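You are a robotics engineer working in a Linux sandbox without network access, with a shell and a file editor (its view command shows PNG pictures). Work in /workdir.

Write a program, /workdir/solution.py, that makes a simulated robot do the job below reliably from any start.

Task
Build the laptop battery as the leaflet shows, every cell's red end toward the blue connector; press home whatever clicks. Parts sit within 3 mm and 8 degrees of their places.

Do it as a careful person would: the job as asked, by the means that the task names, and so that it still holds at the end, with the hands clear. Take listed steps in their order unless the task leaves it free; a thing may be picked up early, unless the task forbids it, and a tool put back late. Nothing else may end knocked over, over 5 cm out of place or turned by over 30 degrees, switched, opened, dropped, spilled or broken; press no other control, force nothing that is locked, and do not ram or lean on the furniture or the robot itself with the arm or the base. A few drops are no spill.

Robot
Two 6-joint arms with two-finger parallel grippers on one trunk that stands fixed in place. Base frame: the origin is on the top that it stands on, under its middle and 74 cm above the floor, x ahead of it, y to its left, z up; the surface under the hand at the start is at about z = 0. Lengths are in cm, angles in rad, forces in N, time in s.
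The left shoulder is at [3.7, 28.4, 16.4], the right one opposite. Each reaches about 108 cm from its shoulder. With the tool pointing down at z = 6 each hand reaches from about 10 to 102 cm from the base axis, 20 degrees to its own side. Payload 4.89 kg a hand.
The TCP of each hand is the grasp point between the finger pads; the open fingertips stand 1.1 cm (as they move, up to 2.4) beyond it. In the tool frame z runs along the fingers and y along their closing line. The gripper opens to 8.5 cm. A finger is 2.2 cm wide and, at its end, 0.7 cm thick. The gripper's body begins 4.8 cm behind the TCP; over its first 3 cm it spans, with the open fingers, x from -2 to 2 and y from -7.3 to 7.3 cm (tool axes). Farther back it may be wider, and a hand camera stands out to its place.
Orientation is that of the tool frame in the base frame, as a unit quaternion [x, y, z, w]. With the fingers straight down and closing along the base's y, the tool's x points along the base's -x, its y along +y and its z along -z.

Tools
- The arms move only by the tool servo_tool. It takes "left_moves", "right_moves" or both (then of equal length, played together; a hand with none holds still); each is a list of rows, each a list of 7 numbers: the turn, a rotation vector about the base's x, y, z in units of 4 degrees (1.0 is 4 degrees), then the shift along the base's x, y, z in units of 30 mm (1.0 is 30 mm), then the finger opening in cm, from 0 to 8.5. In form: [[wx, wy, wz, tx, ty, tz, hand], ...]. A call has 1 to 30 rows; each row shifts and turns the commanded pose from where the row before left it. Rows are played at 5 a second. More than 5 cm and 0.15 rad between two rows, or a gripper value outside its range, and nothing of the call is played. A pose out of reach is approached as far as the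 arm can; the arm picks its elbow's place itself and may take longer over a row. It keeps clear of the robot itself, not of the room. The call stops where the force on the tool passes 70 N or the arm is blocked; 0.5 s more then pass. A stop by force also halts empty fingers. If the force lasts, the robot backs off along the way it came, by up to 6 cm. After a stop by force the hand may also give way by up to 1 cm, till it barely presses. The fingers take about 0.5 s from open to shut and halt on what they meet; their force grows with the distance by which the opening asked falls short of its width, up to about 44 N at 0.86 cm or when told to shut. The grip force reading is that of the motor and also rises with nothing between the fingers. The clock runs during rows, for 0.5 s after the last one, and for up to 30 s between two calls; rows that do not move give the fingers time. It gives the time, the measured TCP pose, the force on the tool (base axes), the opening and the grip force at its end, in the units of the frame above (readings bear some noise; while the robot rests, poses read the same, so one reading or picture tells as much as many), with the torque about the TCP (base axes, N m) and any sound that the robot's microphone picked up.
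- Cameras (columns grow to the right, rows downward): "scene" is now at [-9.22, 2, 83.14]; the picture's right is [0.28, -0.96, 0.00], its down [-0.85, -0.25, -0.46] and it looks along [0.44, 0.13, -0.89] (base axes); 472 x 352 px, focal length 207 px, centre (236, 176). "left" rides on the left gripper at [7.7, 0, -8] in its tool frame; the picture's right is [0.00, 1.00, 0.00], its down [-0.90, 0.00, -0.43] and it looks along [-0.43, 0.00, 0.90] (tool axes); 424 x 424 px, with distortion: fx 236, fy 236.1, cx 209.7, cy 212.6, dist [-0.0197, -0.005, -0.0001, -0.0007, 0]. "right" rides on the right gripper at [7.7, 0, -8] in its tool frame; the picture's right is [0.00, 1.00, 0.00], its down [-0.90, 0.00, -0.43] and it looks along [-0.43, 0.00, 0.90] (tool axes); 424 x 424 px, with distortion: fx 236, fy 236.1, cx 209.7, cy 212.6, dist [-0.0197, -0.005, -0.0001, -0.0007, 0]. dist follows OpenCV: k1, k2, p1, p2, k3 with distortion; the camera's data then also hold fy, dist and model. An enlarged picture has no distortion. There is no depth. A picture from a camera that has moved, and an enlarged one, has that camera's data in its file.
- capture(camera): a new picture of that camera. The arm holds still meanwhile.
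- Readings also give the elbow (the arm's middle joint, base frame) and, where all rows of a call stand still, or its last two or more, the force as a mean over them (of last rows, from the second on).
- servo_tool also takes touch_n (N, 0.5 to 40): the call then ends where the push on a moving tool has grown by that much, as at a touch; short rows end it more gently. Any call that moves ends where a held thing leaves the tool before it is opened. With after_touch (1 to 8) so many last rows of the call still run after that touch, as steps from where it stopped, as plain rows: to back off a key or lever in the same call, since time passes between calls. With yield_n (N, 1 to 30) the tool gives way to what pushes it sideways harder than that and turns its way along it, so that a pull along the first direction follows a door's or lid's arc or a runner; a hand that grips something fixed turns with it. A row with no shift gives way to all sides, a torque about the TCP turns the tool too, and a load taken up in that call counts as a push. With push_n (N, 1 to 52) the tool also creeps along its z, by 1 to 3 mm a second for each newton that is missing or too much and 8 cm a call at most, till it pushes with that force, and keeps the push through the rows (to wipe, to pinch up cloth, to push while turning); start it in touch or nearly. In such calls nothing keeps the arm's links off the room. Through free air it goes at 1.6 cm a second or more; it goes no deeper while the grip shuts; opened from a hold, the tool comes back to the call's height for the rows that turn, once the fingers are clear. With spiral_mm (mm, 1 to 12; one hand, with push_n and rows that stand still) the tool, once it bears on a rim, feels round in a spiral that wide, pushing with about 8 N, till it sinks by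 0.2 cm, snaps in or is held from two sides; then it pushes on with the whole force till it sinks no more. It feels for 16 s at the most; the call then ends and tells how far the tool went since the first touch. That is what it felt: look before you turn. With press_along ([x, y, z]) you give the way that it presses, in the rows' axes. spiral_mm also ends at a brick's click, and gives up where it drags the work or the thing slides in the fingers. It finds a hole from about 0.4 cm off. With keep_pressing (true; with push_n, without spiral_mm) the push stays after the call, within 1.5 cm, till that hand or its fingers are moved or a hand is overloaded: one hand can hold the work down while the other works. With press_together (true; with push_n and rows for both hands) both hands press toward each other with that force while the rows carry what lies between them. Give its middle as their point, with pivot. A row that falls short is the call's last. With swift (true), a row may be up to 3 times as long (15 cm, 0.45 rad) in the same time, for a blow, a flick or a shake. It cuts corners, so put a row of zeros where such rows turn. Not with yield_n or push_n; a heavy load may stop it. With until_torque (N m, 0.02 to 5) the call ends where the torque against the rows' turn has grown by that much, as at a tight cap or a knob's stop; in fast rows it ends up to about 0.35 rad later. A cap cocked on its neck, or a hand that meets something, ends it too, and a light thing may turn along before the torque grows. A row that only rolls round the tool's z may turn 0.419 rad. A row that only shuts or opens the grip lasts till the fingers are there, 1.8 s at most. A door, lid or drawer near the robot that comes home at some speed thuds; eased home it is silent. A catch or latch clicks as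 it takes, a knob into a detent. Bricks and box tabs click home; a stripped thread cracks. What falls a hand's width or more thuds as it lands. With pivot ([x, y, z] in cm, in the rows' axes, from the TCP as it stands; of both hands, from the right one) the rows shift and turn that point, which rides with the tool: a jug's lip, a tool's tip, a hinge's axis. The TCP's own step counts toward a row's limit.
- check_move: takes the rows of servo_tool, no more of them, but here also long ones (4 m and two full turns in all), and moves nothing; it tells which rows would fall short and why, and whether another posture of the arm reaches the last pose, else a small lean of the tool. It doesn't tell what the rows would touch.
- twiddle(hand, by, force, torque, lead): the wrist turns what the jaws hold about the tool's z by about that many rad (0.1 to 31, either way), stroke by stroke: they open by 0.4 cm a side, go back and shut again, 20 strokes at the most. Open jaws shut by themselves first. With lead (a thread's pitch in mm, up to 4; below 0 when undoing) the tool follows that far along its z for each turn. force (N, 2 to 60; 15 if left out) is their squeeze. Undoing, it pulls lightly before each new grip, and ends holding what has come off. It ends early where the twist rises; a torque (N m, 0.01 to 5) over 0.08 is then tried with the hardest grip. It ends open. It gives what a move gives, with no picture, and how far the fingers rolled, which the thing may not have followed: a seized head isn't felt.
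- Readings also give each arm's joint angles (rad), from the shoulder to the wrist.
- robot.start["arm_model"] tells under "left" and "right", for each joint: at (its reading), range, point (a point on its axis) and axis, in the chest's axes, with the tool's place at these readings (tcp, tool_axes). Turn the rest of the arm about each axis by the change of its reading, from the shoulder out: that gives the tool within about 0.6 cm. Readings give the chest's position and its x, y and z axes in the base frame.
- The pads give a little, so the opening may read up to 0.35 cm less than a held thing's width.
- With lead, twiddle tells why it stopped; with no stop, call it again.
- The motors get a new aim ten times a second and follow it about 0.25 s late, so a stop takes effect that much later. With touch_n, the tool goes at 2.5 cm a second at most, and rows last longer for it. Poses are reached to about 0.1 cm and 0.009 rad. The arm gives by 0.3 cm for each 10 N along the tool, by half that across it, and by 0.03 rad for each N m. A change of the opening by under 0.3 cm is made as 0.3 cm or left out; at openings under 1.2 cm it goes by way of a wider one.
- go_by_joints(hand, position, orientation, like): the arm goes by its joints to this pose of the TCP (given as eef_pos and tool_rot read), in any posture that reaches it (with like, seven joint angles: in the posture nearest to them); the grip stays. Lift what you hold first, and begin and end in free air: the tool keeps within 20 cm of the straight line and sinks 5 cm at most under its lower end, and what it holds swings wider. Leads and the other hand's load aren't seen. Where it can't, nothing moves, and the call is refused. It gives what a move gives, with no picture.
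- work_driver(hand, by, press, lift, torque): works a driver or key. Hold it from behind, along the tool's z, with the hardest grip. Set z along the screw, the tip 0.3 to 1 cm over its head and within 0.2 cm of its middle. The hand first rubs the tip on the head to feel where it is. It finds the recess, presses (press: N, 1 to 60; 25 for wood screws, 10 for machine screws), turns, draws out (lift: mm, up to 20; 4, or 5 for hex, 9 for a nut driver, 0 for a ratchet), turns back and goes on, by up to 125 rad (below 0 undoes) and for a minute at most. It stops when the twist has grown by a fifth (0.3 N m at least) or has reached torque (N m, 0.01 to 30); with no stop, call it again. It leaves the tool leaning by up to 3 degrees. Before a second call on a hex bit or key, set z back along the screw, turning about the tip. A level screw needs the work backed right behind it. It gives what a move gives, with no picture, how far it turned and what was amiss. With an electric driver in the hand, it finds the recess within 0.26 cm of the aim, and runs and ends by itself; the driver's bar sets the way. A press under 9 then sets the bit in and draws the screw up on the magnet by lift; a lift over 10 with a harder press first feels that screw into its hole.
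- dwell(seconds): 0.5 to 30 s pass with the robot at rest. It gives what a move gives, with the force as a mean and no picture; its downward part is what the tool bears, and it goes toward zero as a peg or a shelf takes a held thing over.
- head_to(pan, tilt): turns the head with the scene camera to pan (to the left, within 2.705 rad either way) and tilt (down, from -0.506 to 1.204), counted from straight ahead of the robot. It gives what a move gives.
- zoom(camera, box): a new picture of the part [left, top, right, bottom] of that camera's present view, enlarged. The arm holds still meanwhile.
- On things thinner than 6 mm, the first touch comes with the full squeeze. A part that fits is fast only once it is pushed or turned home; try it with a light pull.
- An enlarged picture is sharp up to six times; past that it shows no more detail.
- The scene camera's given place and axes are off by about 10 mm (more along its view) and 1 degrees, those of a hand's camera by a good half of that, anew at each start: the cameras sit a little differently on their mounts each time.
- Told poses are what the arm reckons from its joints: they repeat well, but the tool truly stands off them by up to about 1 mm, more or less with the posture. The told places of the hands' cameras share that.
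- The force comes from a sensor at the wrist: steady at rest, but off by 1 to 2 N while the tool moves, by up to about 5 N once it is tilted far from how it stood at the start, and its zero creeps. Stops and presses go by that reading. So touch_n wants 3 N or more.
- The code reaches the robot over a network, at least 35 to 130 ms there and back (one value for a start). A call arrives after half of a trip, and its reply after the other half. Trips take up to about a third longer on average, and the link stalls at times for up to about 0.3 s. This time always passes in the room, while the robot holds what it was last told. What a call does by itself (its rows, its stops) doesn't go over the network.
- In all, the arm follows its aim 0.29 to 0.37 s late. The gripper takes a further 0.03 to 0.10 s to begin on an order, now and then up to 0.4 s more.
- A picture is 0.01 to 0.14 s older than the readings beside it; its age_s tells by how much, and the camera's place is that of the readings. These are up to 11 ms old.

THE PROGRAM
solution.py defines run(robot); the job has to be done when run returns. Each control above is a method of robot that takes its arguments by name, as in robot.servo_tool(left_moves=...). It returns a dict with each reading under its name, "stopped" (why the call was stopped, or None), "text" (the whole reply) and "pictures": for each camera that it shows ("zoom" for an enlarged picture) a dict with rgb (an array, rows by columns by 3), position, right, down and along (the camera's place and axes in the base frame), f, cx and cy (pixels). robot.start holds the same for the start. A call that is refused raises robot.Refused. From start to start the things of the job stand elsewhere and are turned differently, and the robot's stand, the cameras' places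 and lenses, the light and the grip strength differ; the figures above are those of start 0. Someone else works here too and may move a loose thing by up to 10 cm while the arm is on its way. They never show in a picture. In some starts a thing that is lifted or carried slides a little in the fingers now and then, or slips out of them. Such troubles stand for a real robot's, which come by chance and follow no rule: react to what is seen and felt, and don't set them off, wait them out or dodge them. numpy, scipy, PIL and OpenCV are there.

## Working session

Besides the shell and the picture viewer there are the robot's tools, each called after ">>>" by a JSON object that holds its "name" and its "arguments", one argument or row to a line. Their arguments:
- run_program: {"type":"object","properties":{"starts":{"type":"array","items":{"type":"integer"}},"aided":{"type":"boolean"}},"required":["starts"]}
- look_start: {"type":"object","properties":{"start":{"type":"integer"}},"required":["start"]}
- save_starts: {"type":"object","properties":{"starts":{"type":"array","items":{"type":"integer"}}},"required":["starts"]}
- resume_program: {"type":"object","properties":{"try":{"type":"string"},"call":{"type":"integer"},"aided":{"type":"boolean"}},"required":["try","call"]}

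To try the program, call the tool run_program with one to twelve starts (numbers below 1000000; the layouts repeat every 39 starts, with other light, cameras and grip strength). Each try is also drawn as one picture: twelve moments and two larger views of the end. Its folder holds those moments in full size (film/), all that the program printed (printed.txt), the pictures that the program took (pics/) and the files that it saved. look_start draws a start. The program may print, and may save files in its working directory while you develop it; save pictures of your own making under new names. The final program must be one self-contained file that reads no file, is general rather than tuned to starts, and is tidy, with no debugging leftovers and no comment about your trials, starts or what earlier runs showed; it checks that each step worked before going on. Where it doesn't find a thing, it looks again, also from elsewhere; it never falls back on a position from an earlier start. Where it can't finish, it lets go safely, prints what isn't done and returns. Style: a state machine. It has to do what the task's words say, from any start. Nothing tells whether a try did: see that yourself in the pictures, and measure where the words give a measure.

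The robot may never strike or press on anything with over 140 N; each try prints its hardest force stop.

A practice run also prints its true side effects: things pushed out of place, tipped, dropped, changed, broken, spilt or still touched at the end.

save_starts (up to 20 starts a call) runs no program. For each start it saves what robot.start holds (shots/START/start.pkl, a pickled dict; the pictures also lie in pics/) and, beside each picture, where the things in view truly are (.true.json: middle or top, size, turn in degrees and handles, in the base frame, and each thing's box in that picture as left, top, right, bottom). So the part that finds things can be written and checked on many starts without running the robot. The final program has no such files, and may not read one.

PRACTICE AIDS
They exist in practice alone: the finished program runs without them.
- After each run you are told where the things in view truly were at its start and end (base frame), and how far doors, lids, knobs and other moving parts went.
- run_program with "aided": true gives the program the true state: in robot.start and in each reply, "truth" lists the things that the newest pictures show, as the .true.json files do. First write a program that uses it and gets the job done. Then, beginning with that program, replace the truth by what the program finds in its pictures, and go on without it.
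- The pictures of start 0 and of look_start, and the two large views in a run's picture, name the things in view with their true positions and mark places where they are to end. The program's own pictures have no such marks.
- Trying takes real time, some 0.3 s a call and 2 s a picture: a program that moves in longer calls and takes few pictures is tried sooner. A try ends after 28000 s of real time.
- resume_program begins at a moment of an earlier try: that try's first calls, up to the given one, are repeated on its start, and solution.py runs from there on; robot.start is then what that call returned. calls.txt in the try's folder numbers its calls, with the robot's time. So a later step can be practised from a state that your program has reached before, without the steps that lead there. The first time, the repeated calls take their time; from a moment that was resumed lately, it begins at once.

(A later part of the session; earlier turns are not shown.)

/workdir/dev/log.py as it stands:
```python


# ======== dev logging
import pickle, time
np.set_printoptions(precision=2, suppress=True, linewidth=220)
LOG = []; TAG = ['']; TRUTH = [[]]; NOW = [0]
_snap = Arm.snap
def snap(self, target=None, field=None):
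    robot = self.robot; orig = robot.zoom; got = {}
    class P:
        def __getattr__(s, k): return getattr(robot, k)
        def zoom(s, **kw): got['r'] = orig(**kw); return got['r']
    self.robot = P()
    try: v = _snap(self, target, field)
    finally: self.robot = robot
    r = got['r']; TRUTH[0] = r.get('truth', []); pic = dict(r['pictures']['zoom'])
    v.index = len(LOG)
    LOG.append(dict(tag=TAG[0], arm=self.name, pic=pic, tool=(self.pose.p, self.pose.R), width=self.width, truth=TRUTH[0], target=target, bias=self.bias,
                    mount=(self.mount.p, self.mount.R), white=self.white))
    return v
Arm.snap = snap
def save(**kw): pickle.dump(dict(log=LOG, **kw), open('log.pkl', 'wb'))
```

```bash
cd /workdir; ls; wc -l src/*.py dev/*.py; cat build.sh; cat src/a_geom.py src/b_arm.py
```

```text
build.sh
dev
pics
runs
shots
solution.py
src
start0
   119 src/a_geom.py
   250 src/b_arm.py
   191 src/c_vision.py
   122 src/d_shell.py
   361 src/e_parts.py
    90 src/f_bench.py
   467 src/g_task.py
    51 dev/base.py
    53 dev/base2.py
    37 dev/calib0.py
    41 dev/calib1.py
    26 dev/dims.py
    15 dev/e1.py
    52 dev/e10.py
    26 dev/e11.py
    32 dev/e2.py
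    16 dev/e3.py
    28 dev/e4.py
    20 dev/e5.py
    21 dev/e6.py
    22 dev/e7.py
     8 dev/e8.py
    18 dev/e9.py
    22 dev/log.py
    42 dev/meas.py
    21 dev/off.py
    11 dev/recal.py
    19 dev/sheet.py
    78 dev/trace.py
    58 dev/x_reach.py
    60 dev/x_survey.py
  2377 total
#!/bin/bash
cd /workdir
if [ "$1" = final ]; then cat src/*.py > solution.py; else
( cat src/*.py dev/log.py; echo "STATES='survey calibrate take_stock search choose examine pick set_aside insert press check recover leave'.split()+[s for s in ('straighten','inspect','put_back','rest') if hasattr(Assembly,s)]"; cat dev/trace.py; for f in "$@"; do cat $f; done ) > solution.py; fi
python3 -c "import ast;ast.parse(open('/workdir/solution.py').read())" && (python3 -m pyflakes solution.py 2>/dev/null | head)
"""Builds the laptop battery of the leaflet.  Lengths are in cm, forces in N, angles in degrees unless said."""
import cv2
import numpy as np
from scipy.ndimage import map_coordinates
from scipy.optimize import least_squares
from scipy.spatial import ConvexHull
from scipy.spatial.transform import Rotation

# ---------------------------------------------------------------- geometry

X, Y, UP = np.eye(3)
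DOWN = np.diag([-1.0, 1.0, -1.0])


def vec(*values):
    return np.array(values, float)


def unit(v):
    return v / np.linalg.norm(v)


def turn(axis, degrees):
    return Rotation.from_rotvec(unit(np.asarray(axis, float)) * np.radians(degrees)).as_matrix()


def rotvec(matrix):
    return Rotation.from_matrix(matrix).as_rotvec()


def angle_between(a, b):
    return np.degrees(np.arccos(np.clip(unit(a) @ unit(b), -1, 1)))


def bearing(v):
    return np.degrees(np.arctan2(v[1], v[0]))


def level(v):
    return unit(vec(v[0], v[1], 0))


def wrap(degrees, period=360):
    return (degrees + period / 2) % period - period / 2


def axes(x, z):
    """Right-handed axes with z as given and x as near to the given one as can be."""
    z = unit(np.asarray(z, float))
    y = unit(np.cross(z, x))
    return np.column_stack([np.cross(y, z), y, z])


class Pose:
    """A place and three axes."""

    def __init__(self, p, R=np.eye(3)):
        self.p, self.R = np.array(p, float), np.array(R, float)

    def __call__(self, points):
        return np.asarray(points, float) @ self.R.T + self.p

    def __matmul__(self, other):
        return Pose(self(other.p), self.R @ other.R)

    def local(self, points):
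        return (np.asarray(points, float) - self.p) @ self.R

    def inverse(self):
        return Pose(-self.p @ self.R, self.R.T)

    def shifted(self, by):
        return Pose(self.p + by, self.R)

    def raised(self, by):
        return self.shifted(UP * by)

    def turned(self, rotation, about):
        return Pose(about + rotation @ (self.p - about), rotation @ self.R)

    def degrees_from(self, other):
        return np.degrees(np.linalg.norm(rotvec(self.R @ other.R.T)))

    def cm_from(self, other):
        return np.linalg.norm(self.p - other.p)


class Solid:
    """A box, or a cylinder along its own x, that the arms keep clear of."""

    def __init__(self, pose, size, cylinder=False):
        self.pose, self.half, self.cylinder = pose, np.asarray(size, float) / 2, cylinder

    def distance(self, points):
        q = np.abs(self.pose.local(np.atleast_2d(points)))
        if self.cylinder:
            q = np.column_stack([q[:, 0], np.hypot(q[:, 1], q[:, 2])]) - self.half[:2]
        else:
            q = q - self.half
        return np.linalg.norm(np.maximum(q, 0), axis=1) + np.minimum(q.max(axis=1), 0)


def corners(size, middle=(0, 0, 0)):
    signs = np.array([[i, j, k] for i in (-1, 1) for j in (-1, 1) for k in (-1, 1)])
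    return signs * np.asarray(size) / 2 + middle


def ring(middle, radius, a, b, count=24):
    t = np.linspace(0, 2 * np.pi, count, endpoint=False)[:, None]
    return np.asarray(middle) + radius * (np.cos(t) * a + np.sin(t) * b)


def skin(xs, ys, zs, step):
    """Points all over the faces of the box that spans these ranges."""
    ticks = [np.linspace(lo, hi, int(np.ceil(abs(hi - lo) / step)) + 1) for lo, hi in (xs, ys, zs)]
    grid = np.stack(np.meshgrid(*ticks, indexing="ij"), axis=-1)
    outside = np.ones(grid.shape[:3], bool)
    outside[1:-1, 1:-1, 1:-1] = False
    return grid[outside]


# ---------------------------------------------------------------- the arms

class Trouble(Exception):
    """A step did not work out; the state machine decides what comes next."""


class Dropped(Trouble):
    """The held part left the fingers."""


CAMERA = Pose((7.7, 0, -8), turn(Y, -25.5) @ turn(UP, 90))
OPEN = 8.5
PAD_HALF = 1.1
UPPER_ARM, FOREARM, WRIST_LINK, WRIST_TO_TCP, WRIST_OFFSET = 42.5, 39.2, 10.0, 24.2, 13.35
ROLL_RANGE = 171
TRAVEL_HEIGHT = 9.5
PALM = np.vstack([skin((-2, 2), (-6.5, 6.5), (-7.8, -5.2), 1.0), skin((-3.8, 3.8), (-4.3, 4.3), (-14, -7.8), 1.5),
                  skin((4, 9.6), (-2.6, 2.6), (-11.5, -7.3), 1.0), skin((-5.6, -3.8), (-2.6, 2.6), (-12, -7.4), 1.0)])


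def fingertip(opening):
    """How far the fingertips stand beyond the TCP."""
    return np.sqrt(32.66 - (opening / 2 - 0.53) ** 2) - 3.32


def hand_points(opening):
    tip, face = fingertip(opening), opening / 2
    finger = np.vstack([skin((-PAD_HALF, PAD_HALF), (face, face + 0.68), (tip - 3.7, tip), 0.35),
                        skin((-0.75, 0.75), (face + 0.68, face + 1.35), (tip - 3.2, tip - 0.6), 0.5),
                        skin((-1.4, 1.4), (face + 0.3, face + 2.2), (tip - 4.8, tip - 3.2), 0.8),
                        skin((-1.9, 1.9), (face + 0.3, face + 3.2), (tip - 7, tip - 4.8), 1.0)])
    return np.vstack([finger, finger * (1, -1, 1), PALM])


class Arm:
    """One arm with its gripper and its camera."""

    def __init__(self, robot, name):
        self.robot, self.name = robot, name
        self.side = 1 if name == "left" else -1
        self.base = np.add(robot.start["chest position"], robot.start["arm_model"][name]["point"][0])
        self.lens = robot.start["pictures"][name]
        self.mount, self.white, self.calibrated = Pose((0, 0, 0)), None, False
        self.bias = np.zeros(3)
        self.clicks = 0
        self.station = None
        self.read(robot.start)
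        self.align(self.lens)
        self.aim, self.opening = self.pose, OPEN

    # readings

    def read(self, reply):
        rotation = Rotation.from_quat(reply[self.name + "_tool_rot"]).as_matrix()
        self.pose = Pose(reply[self.name + "_eef_pos"] + self.bias, rotation)
        self.width = reply[self.name + "_gripper_width"]
        self.force = np.array(reply[self.name + "_wrist_force"])
        self.clicks += "click" in reply["text"].lower()

    def align(self, picture):
        """Brings the pose readings into the frame that the pictures are told in."""
        change = picture["position"] - self.pose(CAMERA.p)
        self.bias = self.bias + change
        self.pose = self.pose.shifted(change)
        return change

    # kinematics

    def wrist(self, p, z):
        """The wrist's middle, the way that the arm points, and the way from the forearm's end to the wrist."""
        middle = p - WRIST_TO_TCP * z
        out = (middle - self.base)[:2]
        pan = np.arctan2(out[1], out[0]) + self.side * np.arcsin(min(1, WRIST_OFFSET / np.linalg.norm(out)))
        ahead = vec(np.cos(pan), np.sin(pan), 0)
        return middle, ahead, unit(np.cross(z, np.cross(UP, ahead)))

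    def roll(self, pose):
        z, x = pose.R[:, 2], -pose.R[:, 0]
        link = self.wrist(pose.p, z)[2]
        return np.degrees(np.arctan2(np.cross(x, link) @ z, link @ x))

    def posed(self, p, z, roll):
        return Pose(p, axes(-turn(-z, roll) @ self.wrist(p, z)[2], z))

    def links(self, pose):
        """Middles of balls of 5 cm radius that fill the wrist and the forearm; None if the pose is beyond reach."""
        z = pose.R[:, 2]
        middle, ahead, link = self.wrist(pose.p, z)
        joint = middle - WRIST_LINK * link
        out, up = (joint - self.base) @ ahead, joint[2] - self.base[2]
        span = np.hypot(out, up)
        if not 12 < span < UPPER_ARM + FOREARM - 0.7 or np.linalg.norm((middle - self.base)[:2]) < 22:
            return None
        lift = np.arctan2(up, out) + np.arccos((span ** 2 + UPPER_ARM ** 2 - FOREARM ** 2) / (2 * span * UPPER_ARM))
        elbow = self.base + UPPER_ARM * (np.cos(lift) * ahead + np.sin(lift) * UP)
        chain = [pose.p - 16 * z, middle, middle - 4 * z, middle + 3 * link, joint - 4 * link, joint,
                 self.base + out * ahead + up * UP, elbow]
        return np.vstack([np.linspace(a, b, 4) for a, b in zip(chain, chain[1:])])

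    def clearance(self, pose, opening, solids, load=None):
        """The least distance from the hand, its load and the arm to the solids; negative if the pose won't do."""
        balls = self.links(pose)
        if balls is None or abs(self.roll(pose)) > ROLL_RANGE:
            return -9.0
        hand = hand_points(opening)
        points = pose(hand if load is None else np.vstack([hand, load]))
        least = 9.0
        for solid in solids:
            least = min(least, solid.distance(balls).min() - 5)
            if solid.distance(pose.p)[0] < 20:
                least = min(least, solid.distance(points).min())
        return least

    def sweep(self, a, b, step=4.0, swing=7.5):
        """Poses from a to b, with the wrist rolling the way that its range allows."""
        roll_a, roll_b = self.roll(a), self.roll(b)
        count = int(np.ceil(max(a.cm_from(b) / step, a.degrees_from(b) / swing, 1e-6)))
        plain = a.degrees_from(b) < 20 and abs(roll_b - roll_a) < 180
        spin = rotvec(b.R @ a.R.T)
        while True:
            poses = []
            for t in np.arange(1, count + 1) / count:
                p = a.p + (b.p - a.p) * t
                if plain:
                    poses.append(Pose(p, Rotation.from_rotvec(spin * t).as_matrix() @ a.R))
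                else:
                    z = unit(a.R[:, 2] * (1 - t) + b.R[:, 2] * t)
                    poses.append(self.posed(p, z, roll_a + (roll_b - roll_a) * t))
            widest = max(p.degrees_from(q) for p, q in zip([a] + poses, poses))
            if widest <= swing + 0.3:
                return poses
            count = int(np.ceil(count * widest / swing))

    def trail(self, start, stops, **pace):
        return [p for a, b in zip([start] + stops, stops) for p in self.sweep(a, b, **pace)]

    def rows(self, poses, opening):
        return [[float(v) for v in (*np.degrees(rotvec(b.R @ a.R.T)) / 4, *(b.p - a.p) / 3, opening)]
                for a, b in zip([self.aim] + poses, poses)]

    # planning

    def reaches(self, stops):
        """Asks the robot whether it can pass through these poses."""
        for step in (12, 20, 40):
            poses = self.trail(self.aim, stops, step=step, swing=3 * step)
            if len(poses) <= 30:
                break
        try:
            reply = self.robot.check_move(**{self.name + "_moves": self.rows(poses[:30], self.opening)})
        except self.robot.Refused:
            return False
        return "every row is in reach" in reply["text"]

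    def route(self, goal, solids, opening=None, load=None, then=()):
        """Stops on a free way to goal, from where the arm can also go on through the poses of then; or None."""
        opening = self.opening if opening is None else opening
        start = self.aim
        margin = min(1.0, self.clearance(goal, opening, solids, load), self.clearance(start, opening, solids, load)) - 0.05
        height = max(TRAVEL_HEIGHT, min(start.p[2], goal.p[2]))
        risen, over = (pose.raised(max(0, height - pose.p[2])) for pose in (start, goal))
        middle = self.posed(vec(31, (start.p[1] + goal.p[1]) / 2, max(height, 18)), -UP, (self.roll(start) + self.roll(goal)) / 2)
        backed = [pose.shifted(vec(min(0, 36 - pose.p[0]), 0, 3)) for pose in (risen, over)]
        ways = [[goal], [risen, over, goal], [risen, middle, over, goal], [risen, *backed, over, goal],
                [risen, middle, goal], [middle, goal]]
        refusals = 0
        for stops in ways:
            stops = [b for a, b in zip([start] + stops, stops) if a.cm_from(b) > 0.01 or a.degrees_from(b) > 0.1] or [goal]
            poses = self.trail(start, stops, step=2.5, swing=12)
            room = (self.clearance(p, opening, solids, load) - self.berth(p, start, goal, margin) for p in poses)
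            if refusals < 2 and all(r >= 0 for r in room):
                if self.reaches(stops + list(then)):
                    return stops
                refusals += 1
        return None

    @staticmethod
    def berth(pose, start, goal, at_ends):
        """The room to leave round the arm: more in mid-way, where it is fast and cuts corners."""
        away = min(np.linalg.norm((pose.p - end.p)[:2]) for end in (start, goal))
        return min(1.4, at_ends + 0.2 * away)

    # moving

    def play(self, poses, **options):
        """Runs through the poses, one to a row; True if a touch ended it."""
        for first in range(0, len(poses), 30):
            batch = poses[first:first + 30]
            reply = self.robot.servo_tool(**{self.name + "_moves": self.rows(batch, self.opening)}, **options)
            self.read(reply)
            self.station = None
            stopped = reply["stopped"]
            self.aim = self.pose if stopped else batch[-1]
            if not stopped:
                continue
            if "as much as was asked" in stopped:
                return True
            if "left the tool" in stopped:
                raise Dropped("the part slipped out of the fingers")
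            raise Trouble("the %s arm was stopped: %s" % (self.name, stopped))
        return False

    def move(self, *stops, opening=None, step=4.0):
        """Goes through free air to the last stop and makes sure that it got there."""
        if opening is not None:
            self.opening = opening
        goal = stops[-1]
        self.play(self.trail(self.aim, list(stops), step=step) + [goal])
        for _ in range(3):
            if self.pose.cm_from(goal) < 0.14 and self.pose.degrees_from(goal) < 0.7:
                return
            if self.pose.cm_from(goal) > 4:
                break
            self.play([goal] * 2)
            if self.pose.cm_from(goal) >= 0.14 or self.pose.degrees_from(goal) >= 0.7:
                self.aim = self.pose
                self.play(self.sweep(self.aim, goal, step=1.0) + [goal])
        self.aim = self.pose
        if self.pose.cm_from(goal) > 0.3 or self.pose.degrees_from(goal) > 1.5:
            raise Trouble("the %s arm fell short" % self.name)

    def feel(self, goal, force=4.0, step=0.12, fast_for=0.0):
        """Creeps straight to goal, the first stretch briskly; True if it met something on the way."""
        way = goal.p - self.aim.p
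        fast_for = min(fast_for, np.linalg.norm(way) - 0.05)
        poses, start = [], self.aim
        if fast_for > 0:
            start = Pose(self.aim.p + unit(way) * fast_for, goal.R)
            poses = self.sweep(self.aim, start, step=0.45)
        return self.play(poses + self.sweep(start, goal, step=step) + [goal], touch_n=force)

    def grip(self, opening):
        self.opening = opening
        self.play([self.aim] * 2)
        return self.width

    def snap(self, target=None, field=None):
        """A picture, enlarged round target so that it spans field cm there."""
        box = [0.0, 0.0, 424.0, 424.0]
        if target is not None:
            x, y, depth = (self.pose @ CAMERA @ self.mount).local(target)
            f = self.lens["f"]
            half = np.clip(f * field / 2 / depth, 35.5, 211)
            middle = np.clip(vec(self.lens["cx"] + f * x / depth, self.lens["cy"] + f * y / depth), half, 424 - half)
            box = [float(v) for v in (*(middle - half), *(middle + half))]
        picture = self.robot.zoom(camera=self.name, box=box)["pictures"]["zoom"]
        self.aim = self.aim.shifted(self.align(picture))
        return View(picture, self)
```

```bash
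cd /workdir; cat src/c_vision.py src/d_shell.py
```

```text
# ---------------------------------------------------------------- pictures

HUES = {"red": (3, 20, 0.40), "green": (140, 42, 0.27), "gold": (43, 13, 0.48), "blue": (218, 20, 0.42),
        "orange": (24, 9, 0.60)}


def ramp(values, middle, width):
    return np.clip((values - middle) / width + 0.5, 0, 1)


class View:
    """One picture with its camera."""

    def __init__(self, picture, arm):
        self.arm, self.tool, self.opening = arm, arm.pose, arm.width
        self.told = Pose(picture["position"], np.column_stack([picture[k] for k in ("right", "down", "along")]))
        self.f, self.centre = picture["f"], vec(picture["cx"], picture["cy"])
        rgb = cv2.GaussianBlur(picture["rgb"].astype(np.float32) / 255, (0, 0), 0.7)
        if arm.white is None:
            arm.white = self.colour_cast(rgb)
        self.rgb = rgb / arm.white
        self.grey = self.rgb.mean(axis=2)
        self.hue, self.saturation, self.value = cv2.split(cv2.cvtColor(self.rgb, cv2.COLOR_RGB2HSV))
        self.maps = {}

    @staticmethod
    def colour_cast(rgb):
        """The colour of the pale things that fill most of a wide view."""
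        pixels = rgb.reshape(-1, 3)
        top = pixels.max(axis=1)
        pale = pixels[(top > np.median(top) * 0.7) & (top < 0.98) & (pixels.min(axis=1) > 0.68 * top)]
        cast = np.mean(pale / pale.mean(axis=1, keepdims=True), axis=0) if len(pale) else np.ones(3)
        return cast.astype(np.float32)

    @property
    def camera(self):
        return self.told @ self.arm.mount

    def project(self, points):
        q = self.camera.local(points)
        return self.centre + self.f * q[..., :2] / np.maximum(q[..., 2:], 0.1)

    def scale(self, point):
        """Pixels to the cm at a point."""
        return self.f / max(self.camera.local(point)[2], 0.1)

    def rays(self, pixels):
        q = (np.asarray(pixels, float) - self.centre) / self.f
        return np.concatenate([q, np.ones_like(q[..., :1])], axis=-1) @ self.camera.R.T

    def at_height(self, pixels, z):
        rays, origin = self.rays(pixels), self.camera.p
        return origin + rays * ((z - origin[2]) / np.minimum(rays[..., 2:], -0.05))

    def inside(self, pixels, margin=0):
        return np.all((pixels >= margin) & (pixels <= np.array(self.grey.shape[::-1]) - 1 - margin), axis=-1)

    def sample(self, image, pixels):
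        return map_coordinates(image, [pixels[..., 1], pixels[..., 0]], order=1, mode="nearest")

    def tint(self, name):
        """How much each pixel has the named colour, from 0 to 1."""
        if name not in self.maps:
            if name == "cell":
                self.maps[name] = np.minimum(1, cv2.morphologyEx(self.tint("green") + self.tint("red"), cv2.MORPH_CLOSE, np.ones((5, 5))))
            elif name == "bright":
                self.maps[name] = np.log(np.maximum(self.rgb.min(axis=2), 0.03)) * 2.2
            elif name == "dark":
                self.maps[name] = -np.minimum(self.value / np.percentile(self.value, 85), 1) * 1.8
            else:
                hue, spread, least = HUES[name]
                self.maps[name] = (ramp(spread - np.abs(wrap(self.hue - hue)), 0, 8) * ramp(self.saturation, least, 0.2)
                                   * ramp(self.value, 0.1, 0.08)).astype(np.float32)
        return self.maps[name]

    def fingers(self):
        """The pixels that the hand's own fingers cover."""
        if "fingers" not in self.maps:
            mask = np.zeros(self.grey.shape, np.uint8)
            tip, face = fingertip(self.opening), self.opening / 2
            for side in (-1, 1):
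                for size, middle in (((2.3, 0.75, 3.8), (0, face + 0.33, tip - 1.85)), ((1.6, 0.9, 3.2), (0, face + 1, tip - 2.1)),
                                     ((3.2, 3.2, 4.5), (0, face + 1.7, tip - 5.5))):
                    pixels = self.project(self.tool(corners(size, middle) * (1, side, 1)))
                    cv2.fillConvexPoly(mask, cv2.convexHull(np.clip(pixels, -9000, 9000).astype(np.int32)), 1)
            self.maps["fingers"] = mask.astype(np.float32)
        return self.maps["fingers"]

    def against_ground(self, z):
        """Each pixel's brightness over that of its surroundings on the level z."""
        cm = self.scale(self.at_height(vec(212, 212), z))
        small = cv2.resize(np.clip(self.grey * 200, 1, 255).astype(np.uint8), None, fx=2 / cm, fy=2 / cm, interpolation=cv2.INTER_AREA)
        return self.grey * 200 / cv2.resize(cv2.medianBlur(small, 15), self.grey.shape[::-1])

    def blobs(self, mask, z):
        """The patches of a mask as (middle, area, outline), laid on the level z."""
        count, labels, stats, middles = cv2.connectedComponentsWithStats((mask & (self.fingers() < 0.5)).astype(np.uint8))
        found = []
        for index in range(1, count):
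            if stats[index, cv2.CC_STAT_AREA] >= 4:
                middle, across, down = self.at_height(middles[index] + [[0, 0], [1, 0], [0, 1]], z)
                area = stats[index, cv2.CC_STAT_AREA] * np.linalg.norm(np.cross(across - middle, down - middle))
                hull = cv2.convexHull(np.argwhere(labels == index)[:, ::-1].astype(np.int32))[:, 0]
                found.append((middle, area, self.at_height(hull, z)))
        return found

    def edges(self, points, pose, tint, sign, reach):
        """Spots on the outline of a convex body, their outward normals, and where the picture has its edge."""
        pixels = self.project(pose(points))
        order = ConvexHull(pixels, qhull_options="QJ").vertices
        nexts = np.roll(order, -1)
        sides = pixels[nexts] - pixels[order]
        lengths = np.maximum(np.linalg.norm(sides, axis=1), 1e-9)
        counts = np.round(lengths / max(5, lengths.sum() / 110)).astype(int)
        counts = np.maximum(counts, (5 if len(order) <= 6 else 1) * (lengths > 2))
        index = np.repeat(np.arange(len(order)), counts)
        share = np.concatenate([np.linspace(0, 1, n + 2)[1:-1] for n in counts])[:, None]
        spots = points[order[index]] * (1 - share) + points[nexts[index]] * share
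        normals = sides[index][:, ::-1] * (1, -1) / lengths[index][:, None]
        pixels = self.project(pose(spots))
        shown = self.inside(pixels, 4) & (self.sample(self.fingers(), pixels) < 0.5)
        spots, normals, pixels = spots[shown], normals[shown], pixels[shown]
        if not len(spots):
            return spots, normals, pixels, np.zeros(0, bool)
        span = max(2.0, reach * self.scale(pose.p))
        band = int(np.clip(span / 2, 4, 8))
        offsets = np.arange(-int(2 * span) - band, int(2 * span) + band + 1) / 2
        profiles = sign * self.sample(self.tint(tint), pixels[:, None] + offsets[:, None] * normals[:, None])
        sums = np.cumsum(profiles, axis=1)
        steps = (2 * sums[:, band:-band] - sums[:, :-2 * band] - sums[:, 2 * band:]) / band
        offsets = offsets[band:-band] + 0.25
        best = np.argmax(steps * (1 - 0.35 * (offsets / span) ** 2), axis=1)
        peak = steps[np.arange(len(best)), best]
        near = np.abs(offsets - offsets[best][:, None]) <= band / 2
        weights = np.maximum(steps - 0.6 * peak[:, None], 0) * near + 1e-9 * near
        shift = (weights * offsets).sum(axis=1) / weights.sum(axis=1)
        return spots, normals, pixels + shift[:, None] * normals, peak > 0.25


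def fit(kind, start, views, spread, frame=np.eye(3), reach=0.5):
    """Moves a model till its outline lies on the edges in the views; gives the pose and the share of the outline found.

    spread tells how far the pose may be from start: in cm along, and in degrees about, the axes of frame.
    """
    spread = np.concatenate([spread[:3], np.radians(spread[3:])])
    delta, support = np.zeros(6), 0.0

    def moved(d):
        return Pose(start.p + frame @ d[:3], Rotation.from_rotvec(frame @ d[3:]).as_matrix() @ start.R)

    for span in (reach, reach, reach / 2, max(reach / 4, 0.08), 0.07):
        pose = moved(delta)
        matches = [(view, *view.edges(points, pose, tint, sign, span))
                   for view in views for points, tint, sign in kind.outlines(view, pose)]
        matches = [m for m in matches if len(m[1])]
        if not matches:
            return start, 0.0
        found = np.concatenate([m[4] for m in matches])
        grain = np.concatenate([np.full(len(m[1]), np.hypot(0.012, 0.5 / m[0].scale(pose.p))) for m in matches])

        def misses(d):
            at = moved(d)
            return np.concatenate([((view.project(at(spots)) - edge) * normals).sum(axis=1) / view.scale(pose.p)
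                                   for view, spots, normals, edge, _ in matches])

        for _ in range(4):
            miss = misses(delta)
            slopes = np.column_stack([(misses(delta + 1e-4 * e) - miss) / 1e-4 for e in np.eye(6)])
            weight = found / (1 + (miss / np.maximum(span / 3, grain)) ** 2) / (8 * grain ** 2)
            normal = slopes.T @ (slopes * weight[:, None]) + np.diag(spread ** -2.0)
            delta = delta - np.linalg.solve(normal, slopes.T @ (weight * miss) + delta / spread ** 2)
        support = np.sum(found * np.exp(-(misses(delta) / (0.03 + 2 * grain)) ** 2)) / max(len(found), 12)
    return moved(delta), support


def triangulate(view_a, pixels_a, view_b, pixels_b):
    """Where the rays through matched pixels meet, and by how much they miss each other."""
    a, b = view_a.rays(pixels_a), view_b.rays(pixels_b)
    gap = view_b.camera.p - view_a.camera.p
    across = np.cross(a, b)
    square = (across ** 2).sum(axis=1)
    along = (np.cross(gap, b) * across).sum(axis=1) / square
    return view_a.camera.p + a * along[:, None], np.abs(across @ gap) / np.sqrt(square)


def rectangle(outline):
    """Middle, length, width and heading of the smallest rectangle round a level outline."""
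    (x, y), (a, b), heading = cv2.minAreaRect(outline[:, :2].astype(np.float32))
    return vec(x, y, outline[0, 2]), max(a, b), min(a, b), heading if a >= b else heading + 90


# ---------------------------------------------------------------- the lower shell
# Its frame: the origin is under its middle, on the board; x runs toward the connector, y toward the
# protection board's channel, z up.

SHELL_SIZE = vec(24.18, 5.6, 1.0)
FLOOR = 0.2
MIDDLE_RIB = -0.25
ROWS = (0.85, -1.35)
SLOTS = (-11.175, -4.315, 2.545, 9.405)
BAYS = (-7.745, -0.885, 5.975)
PEGS = (-5.705, 1.155, 8.015)
CROSSES = np.array([(bay + 2.64, row, FLOOR) for bay in BAYS for row in ROWS])
BOARD_SIZE, BOARD_MIDDLE = vec(68, 27, 1.0), vec(0, 0.5, -0.5)


def flat_pose(p, yaw):
    return Pose(p, turn(UP, yaw))


def find_crosses(view, z, guess=None):
    """The shell's rough pose from the red plus signs on its floor, and the pixel of each one that shows whole."""
    marks = []
    for middle, area, _ in view.blobs(view.tint("red") > 0.3, z):
        if 0.06 < area < 0.6:
            marks.append(middle)
    marks, best, most = np.array(marks), None, 3.0
    for a in marks:
        for b in marks:
            if abs(np.linalg.norm(b - a) - (BAYS[1] - BAYS[0])) > 0.45:
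                continue
            rotation = turn(UP, bearing(b - a))
            for cross in CROSSES[:4]:
                pose = Pose(a - rotation @ cross, rotation)
                hits = np.linalg.norm(pose(CROSSES)[:, None] - marks, axis=2).min(axis=1) < 0.4
                blank_end = view.project(pose([(u, v, 0.5) for u in (-10.2, -10.7, -11.2) for v in ROWS]))
                merit = hits.sum() - np.median(view.sample(view.value, blank_end))
                likely = hits.sum() > 4 if guess is None else pose.cm_from(guess) < 3.3 and pose.degrees_from(guess) < 15
                if likely and merit > most:
                    best, most = pose, merit
    if best is None:
        return None, {}
    redness = np.maximum(view.rgb[..., 0] - view.rgb[..., 1] - 0.04, 0)
    rows, columns = np.indices(redness.shape)
    found = {}
    for index, cross in enumerate(best(CROSSES)):
        mark = marks[np.argmin(np.linalg.norm(marks - cross, axis=1))]
        pixel, radius = view.project(mark), 0.6 * view.scale(mark)
        if np.linalg.norm(mark - cross) < 0.4 and view.inside(pixel, radius):
            weights = redness * (np.hypot(columns - pixel[0], rows - pixel[1]) < radius)
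            weights = np.minimum(weights, 0.6 * weights.max())
            pixel = vec((weights * columns).sum(), (weights * rows).sum()) / weights.sum()
            arms = view.at_height(pixel, mark[2]) + 0.26 * np.array([best.R[:, 0], -best.R[:, 0], best.R[:, 1], -best.R[:, 1]])
            if view.sample(weights, view.project(arms)).min() > 0.6 * weights.max():
                found[index] = pixel
    return best, found


def solve_mount(arm, sightings, shell):
    """Finds how the camera really sits on the hand, and the shell's pose, from the crosses in several views."""
    def unpack(q):
        return (Pose(q[:3], Rotation.from_rotvec(q[3:6]).as_matrix()),
                Pose(shell.p + q[6:9], turn(UP, q[9]) @ shell.R))

    def misses(q):
        arm.mount, pose = unpack(q)
        seen = [(view.project(pose(CROSSES[i])) - pixel) / view.scale(pose(CROSSES[i]))
                for view, crosses in sightings for i, pixel in crosses.items()]
        return np.concatenate([np.ravel(seen), 0.02 * q[:3], 1.2 * q[3:6]])

    result = least_squares(misses, np.zeros(10), loss="soft_l1", f_scale=0.03, x_scale="jac")
    error = np.sqrt(np.mean(misses(result.x)[:-6] ** 2))
    return unpack(result.x)[1], error


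LEAFLET_SIZE, LEAFLET_LEAN = vec(42, 31, 0.6), 60


def leaflet_pose(foot, yaw, lean=LEAFLET_LEAN):
    """The leaflet's frame: the origin in the middle of its lower edge, x along that edge, y up the sheet."""
    return Pose(foot, turn(UP, yaw) @ turn(X, lean))


def find_leaflet(view_a, view_b, guess):
    """The leaflet's pose, from the print on it as seen from two places; None if too little of it shows."""
    per_cm = 6
    xs, ys = np.meshgrid(np.arange(-34, 34, 1 / per_cm), np.arange(-3, 30, 1 / per_cm))
    sheet = guess(np.dstack([xs, ys, 0 * xs]))
    images, usable = [], np.ones(xs.shape, bool)
    for view in (view_a, view_b):
        pixels = view.project(sheet)
        usable &= view.inside(pixels, 6) & (view.sample(cv2.dilate(view.fingers(), np.ones((15, 15))), pixels) < 0.5)
        grey = view.sample(view.grey, pixels)
        images.append(np.clip(128 + 200 * (grey / (cv2.GaussianBlur(grey, (0, 0), 12) + 0.02) - 1), 0, 255).astype(np.uint8))
    first = cv2.goodFeaturesToTrack(images[0], 500, 0.01, 5, mask=usable.astype(np.uint8))
    if first is None:
        return None
    second = cv2.calcOpticalFlowPyrLK(images[0], images[1], first, None, winSize=(15, 15), maxLevel=2)[0]
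    pixels = [view.project(guess(np.column_stack([spots[:, 0] / per_cm + (-34, -3), np.zeros(len(spots))])))
              for view, spots in ((view_a, first), (view_b, second))]
    points, gaps = triangulate(view_a, pixels[0], view_b, pixels[1])
    points = points[(gaps < 0.2) & (points[:, 2] > guess.p[2] + 1.5) & (np.abs(guess.local(points)[:, 2]) < 8)]
    if len(points) < 30:
        return None
    local = guess.local(points)
    terms = np.column_stack([np.ones(len(local)), local[:, 0], local[:, 1]])
    plane = vec(np.median(local[:, 2]), 0, 0)
    for softness in (1.0, 0.3, 0.1):
        plane = least_squares(lambda q: terms @ q - local[:, 2], plane, loss="cauchy", f_scale=softness).x
    on = points[np.abs(terms @ plane - local[:, 2]) < 0.3]
    if len(on) < 30:
        return None
    normal = guess.R @ unit(vec(-plane[1], -plane[2], 1))
    rotation = axes(np.cross(UP, normal), normal)
    middle = on.mean(axis=0)
    leaflet = Pose(middle + rotation[:, 1] * (guess.p[2] - middle[2]) / rotation[2, 1], rotation)
    xs, ys = np.meshgrid(np.arange(-32, 32, 0.2), np.arange(5, 7, 0.2))
    row = np.maximum(*(view.sample(view.grey, view.project(leaflet(np.dstack([xs, ys, 0 * xs])))) for view in (view_a, view_b)))
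    drawn = np.mean(row < 0.7 * np.percentile(row, 80), axis=0)
    cover = [drawn[np.abs(xs[0] - x) < 19.8].sum() - drawn[np.abs(np.abs(xs[0] - x) - 21.3) < 1.5].sum() for x in xs[0]]
    return leaflet.shifted(rotation[:, 0] * xs[0][np.array(cover) > max(cover) - 0.5].mean())
```

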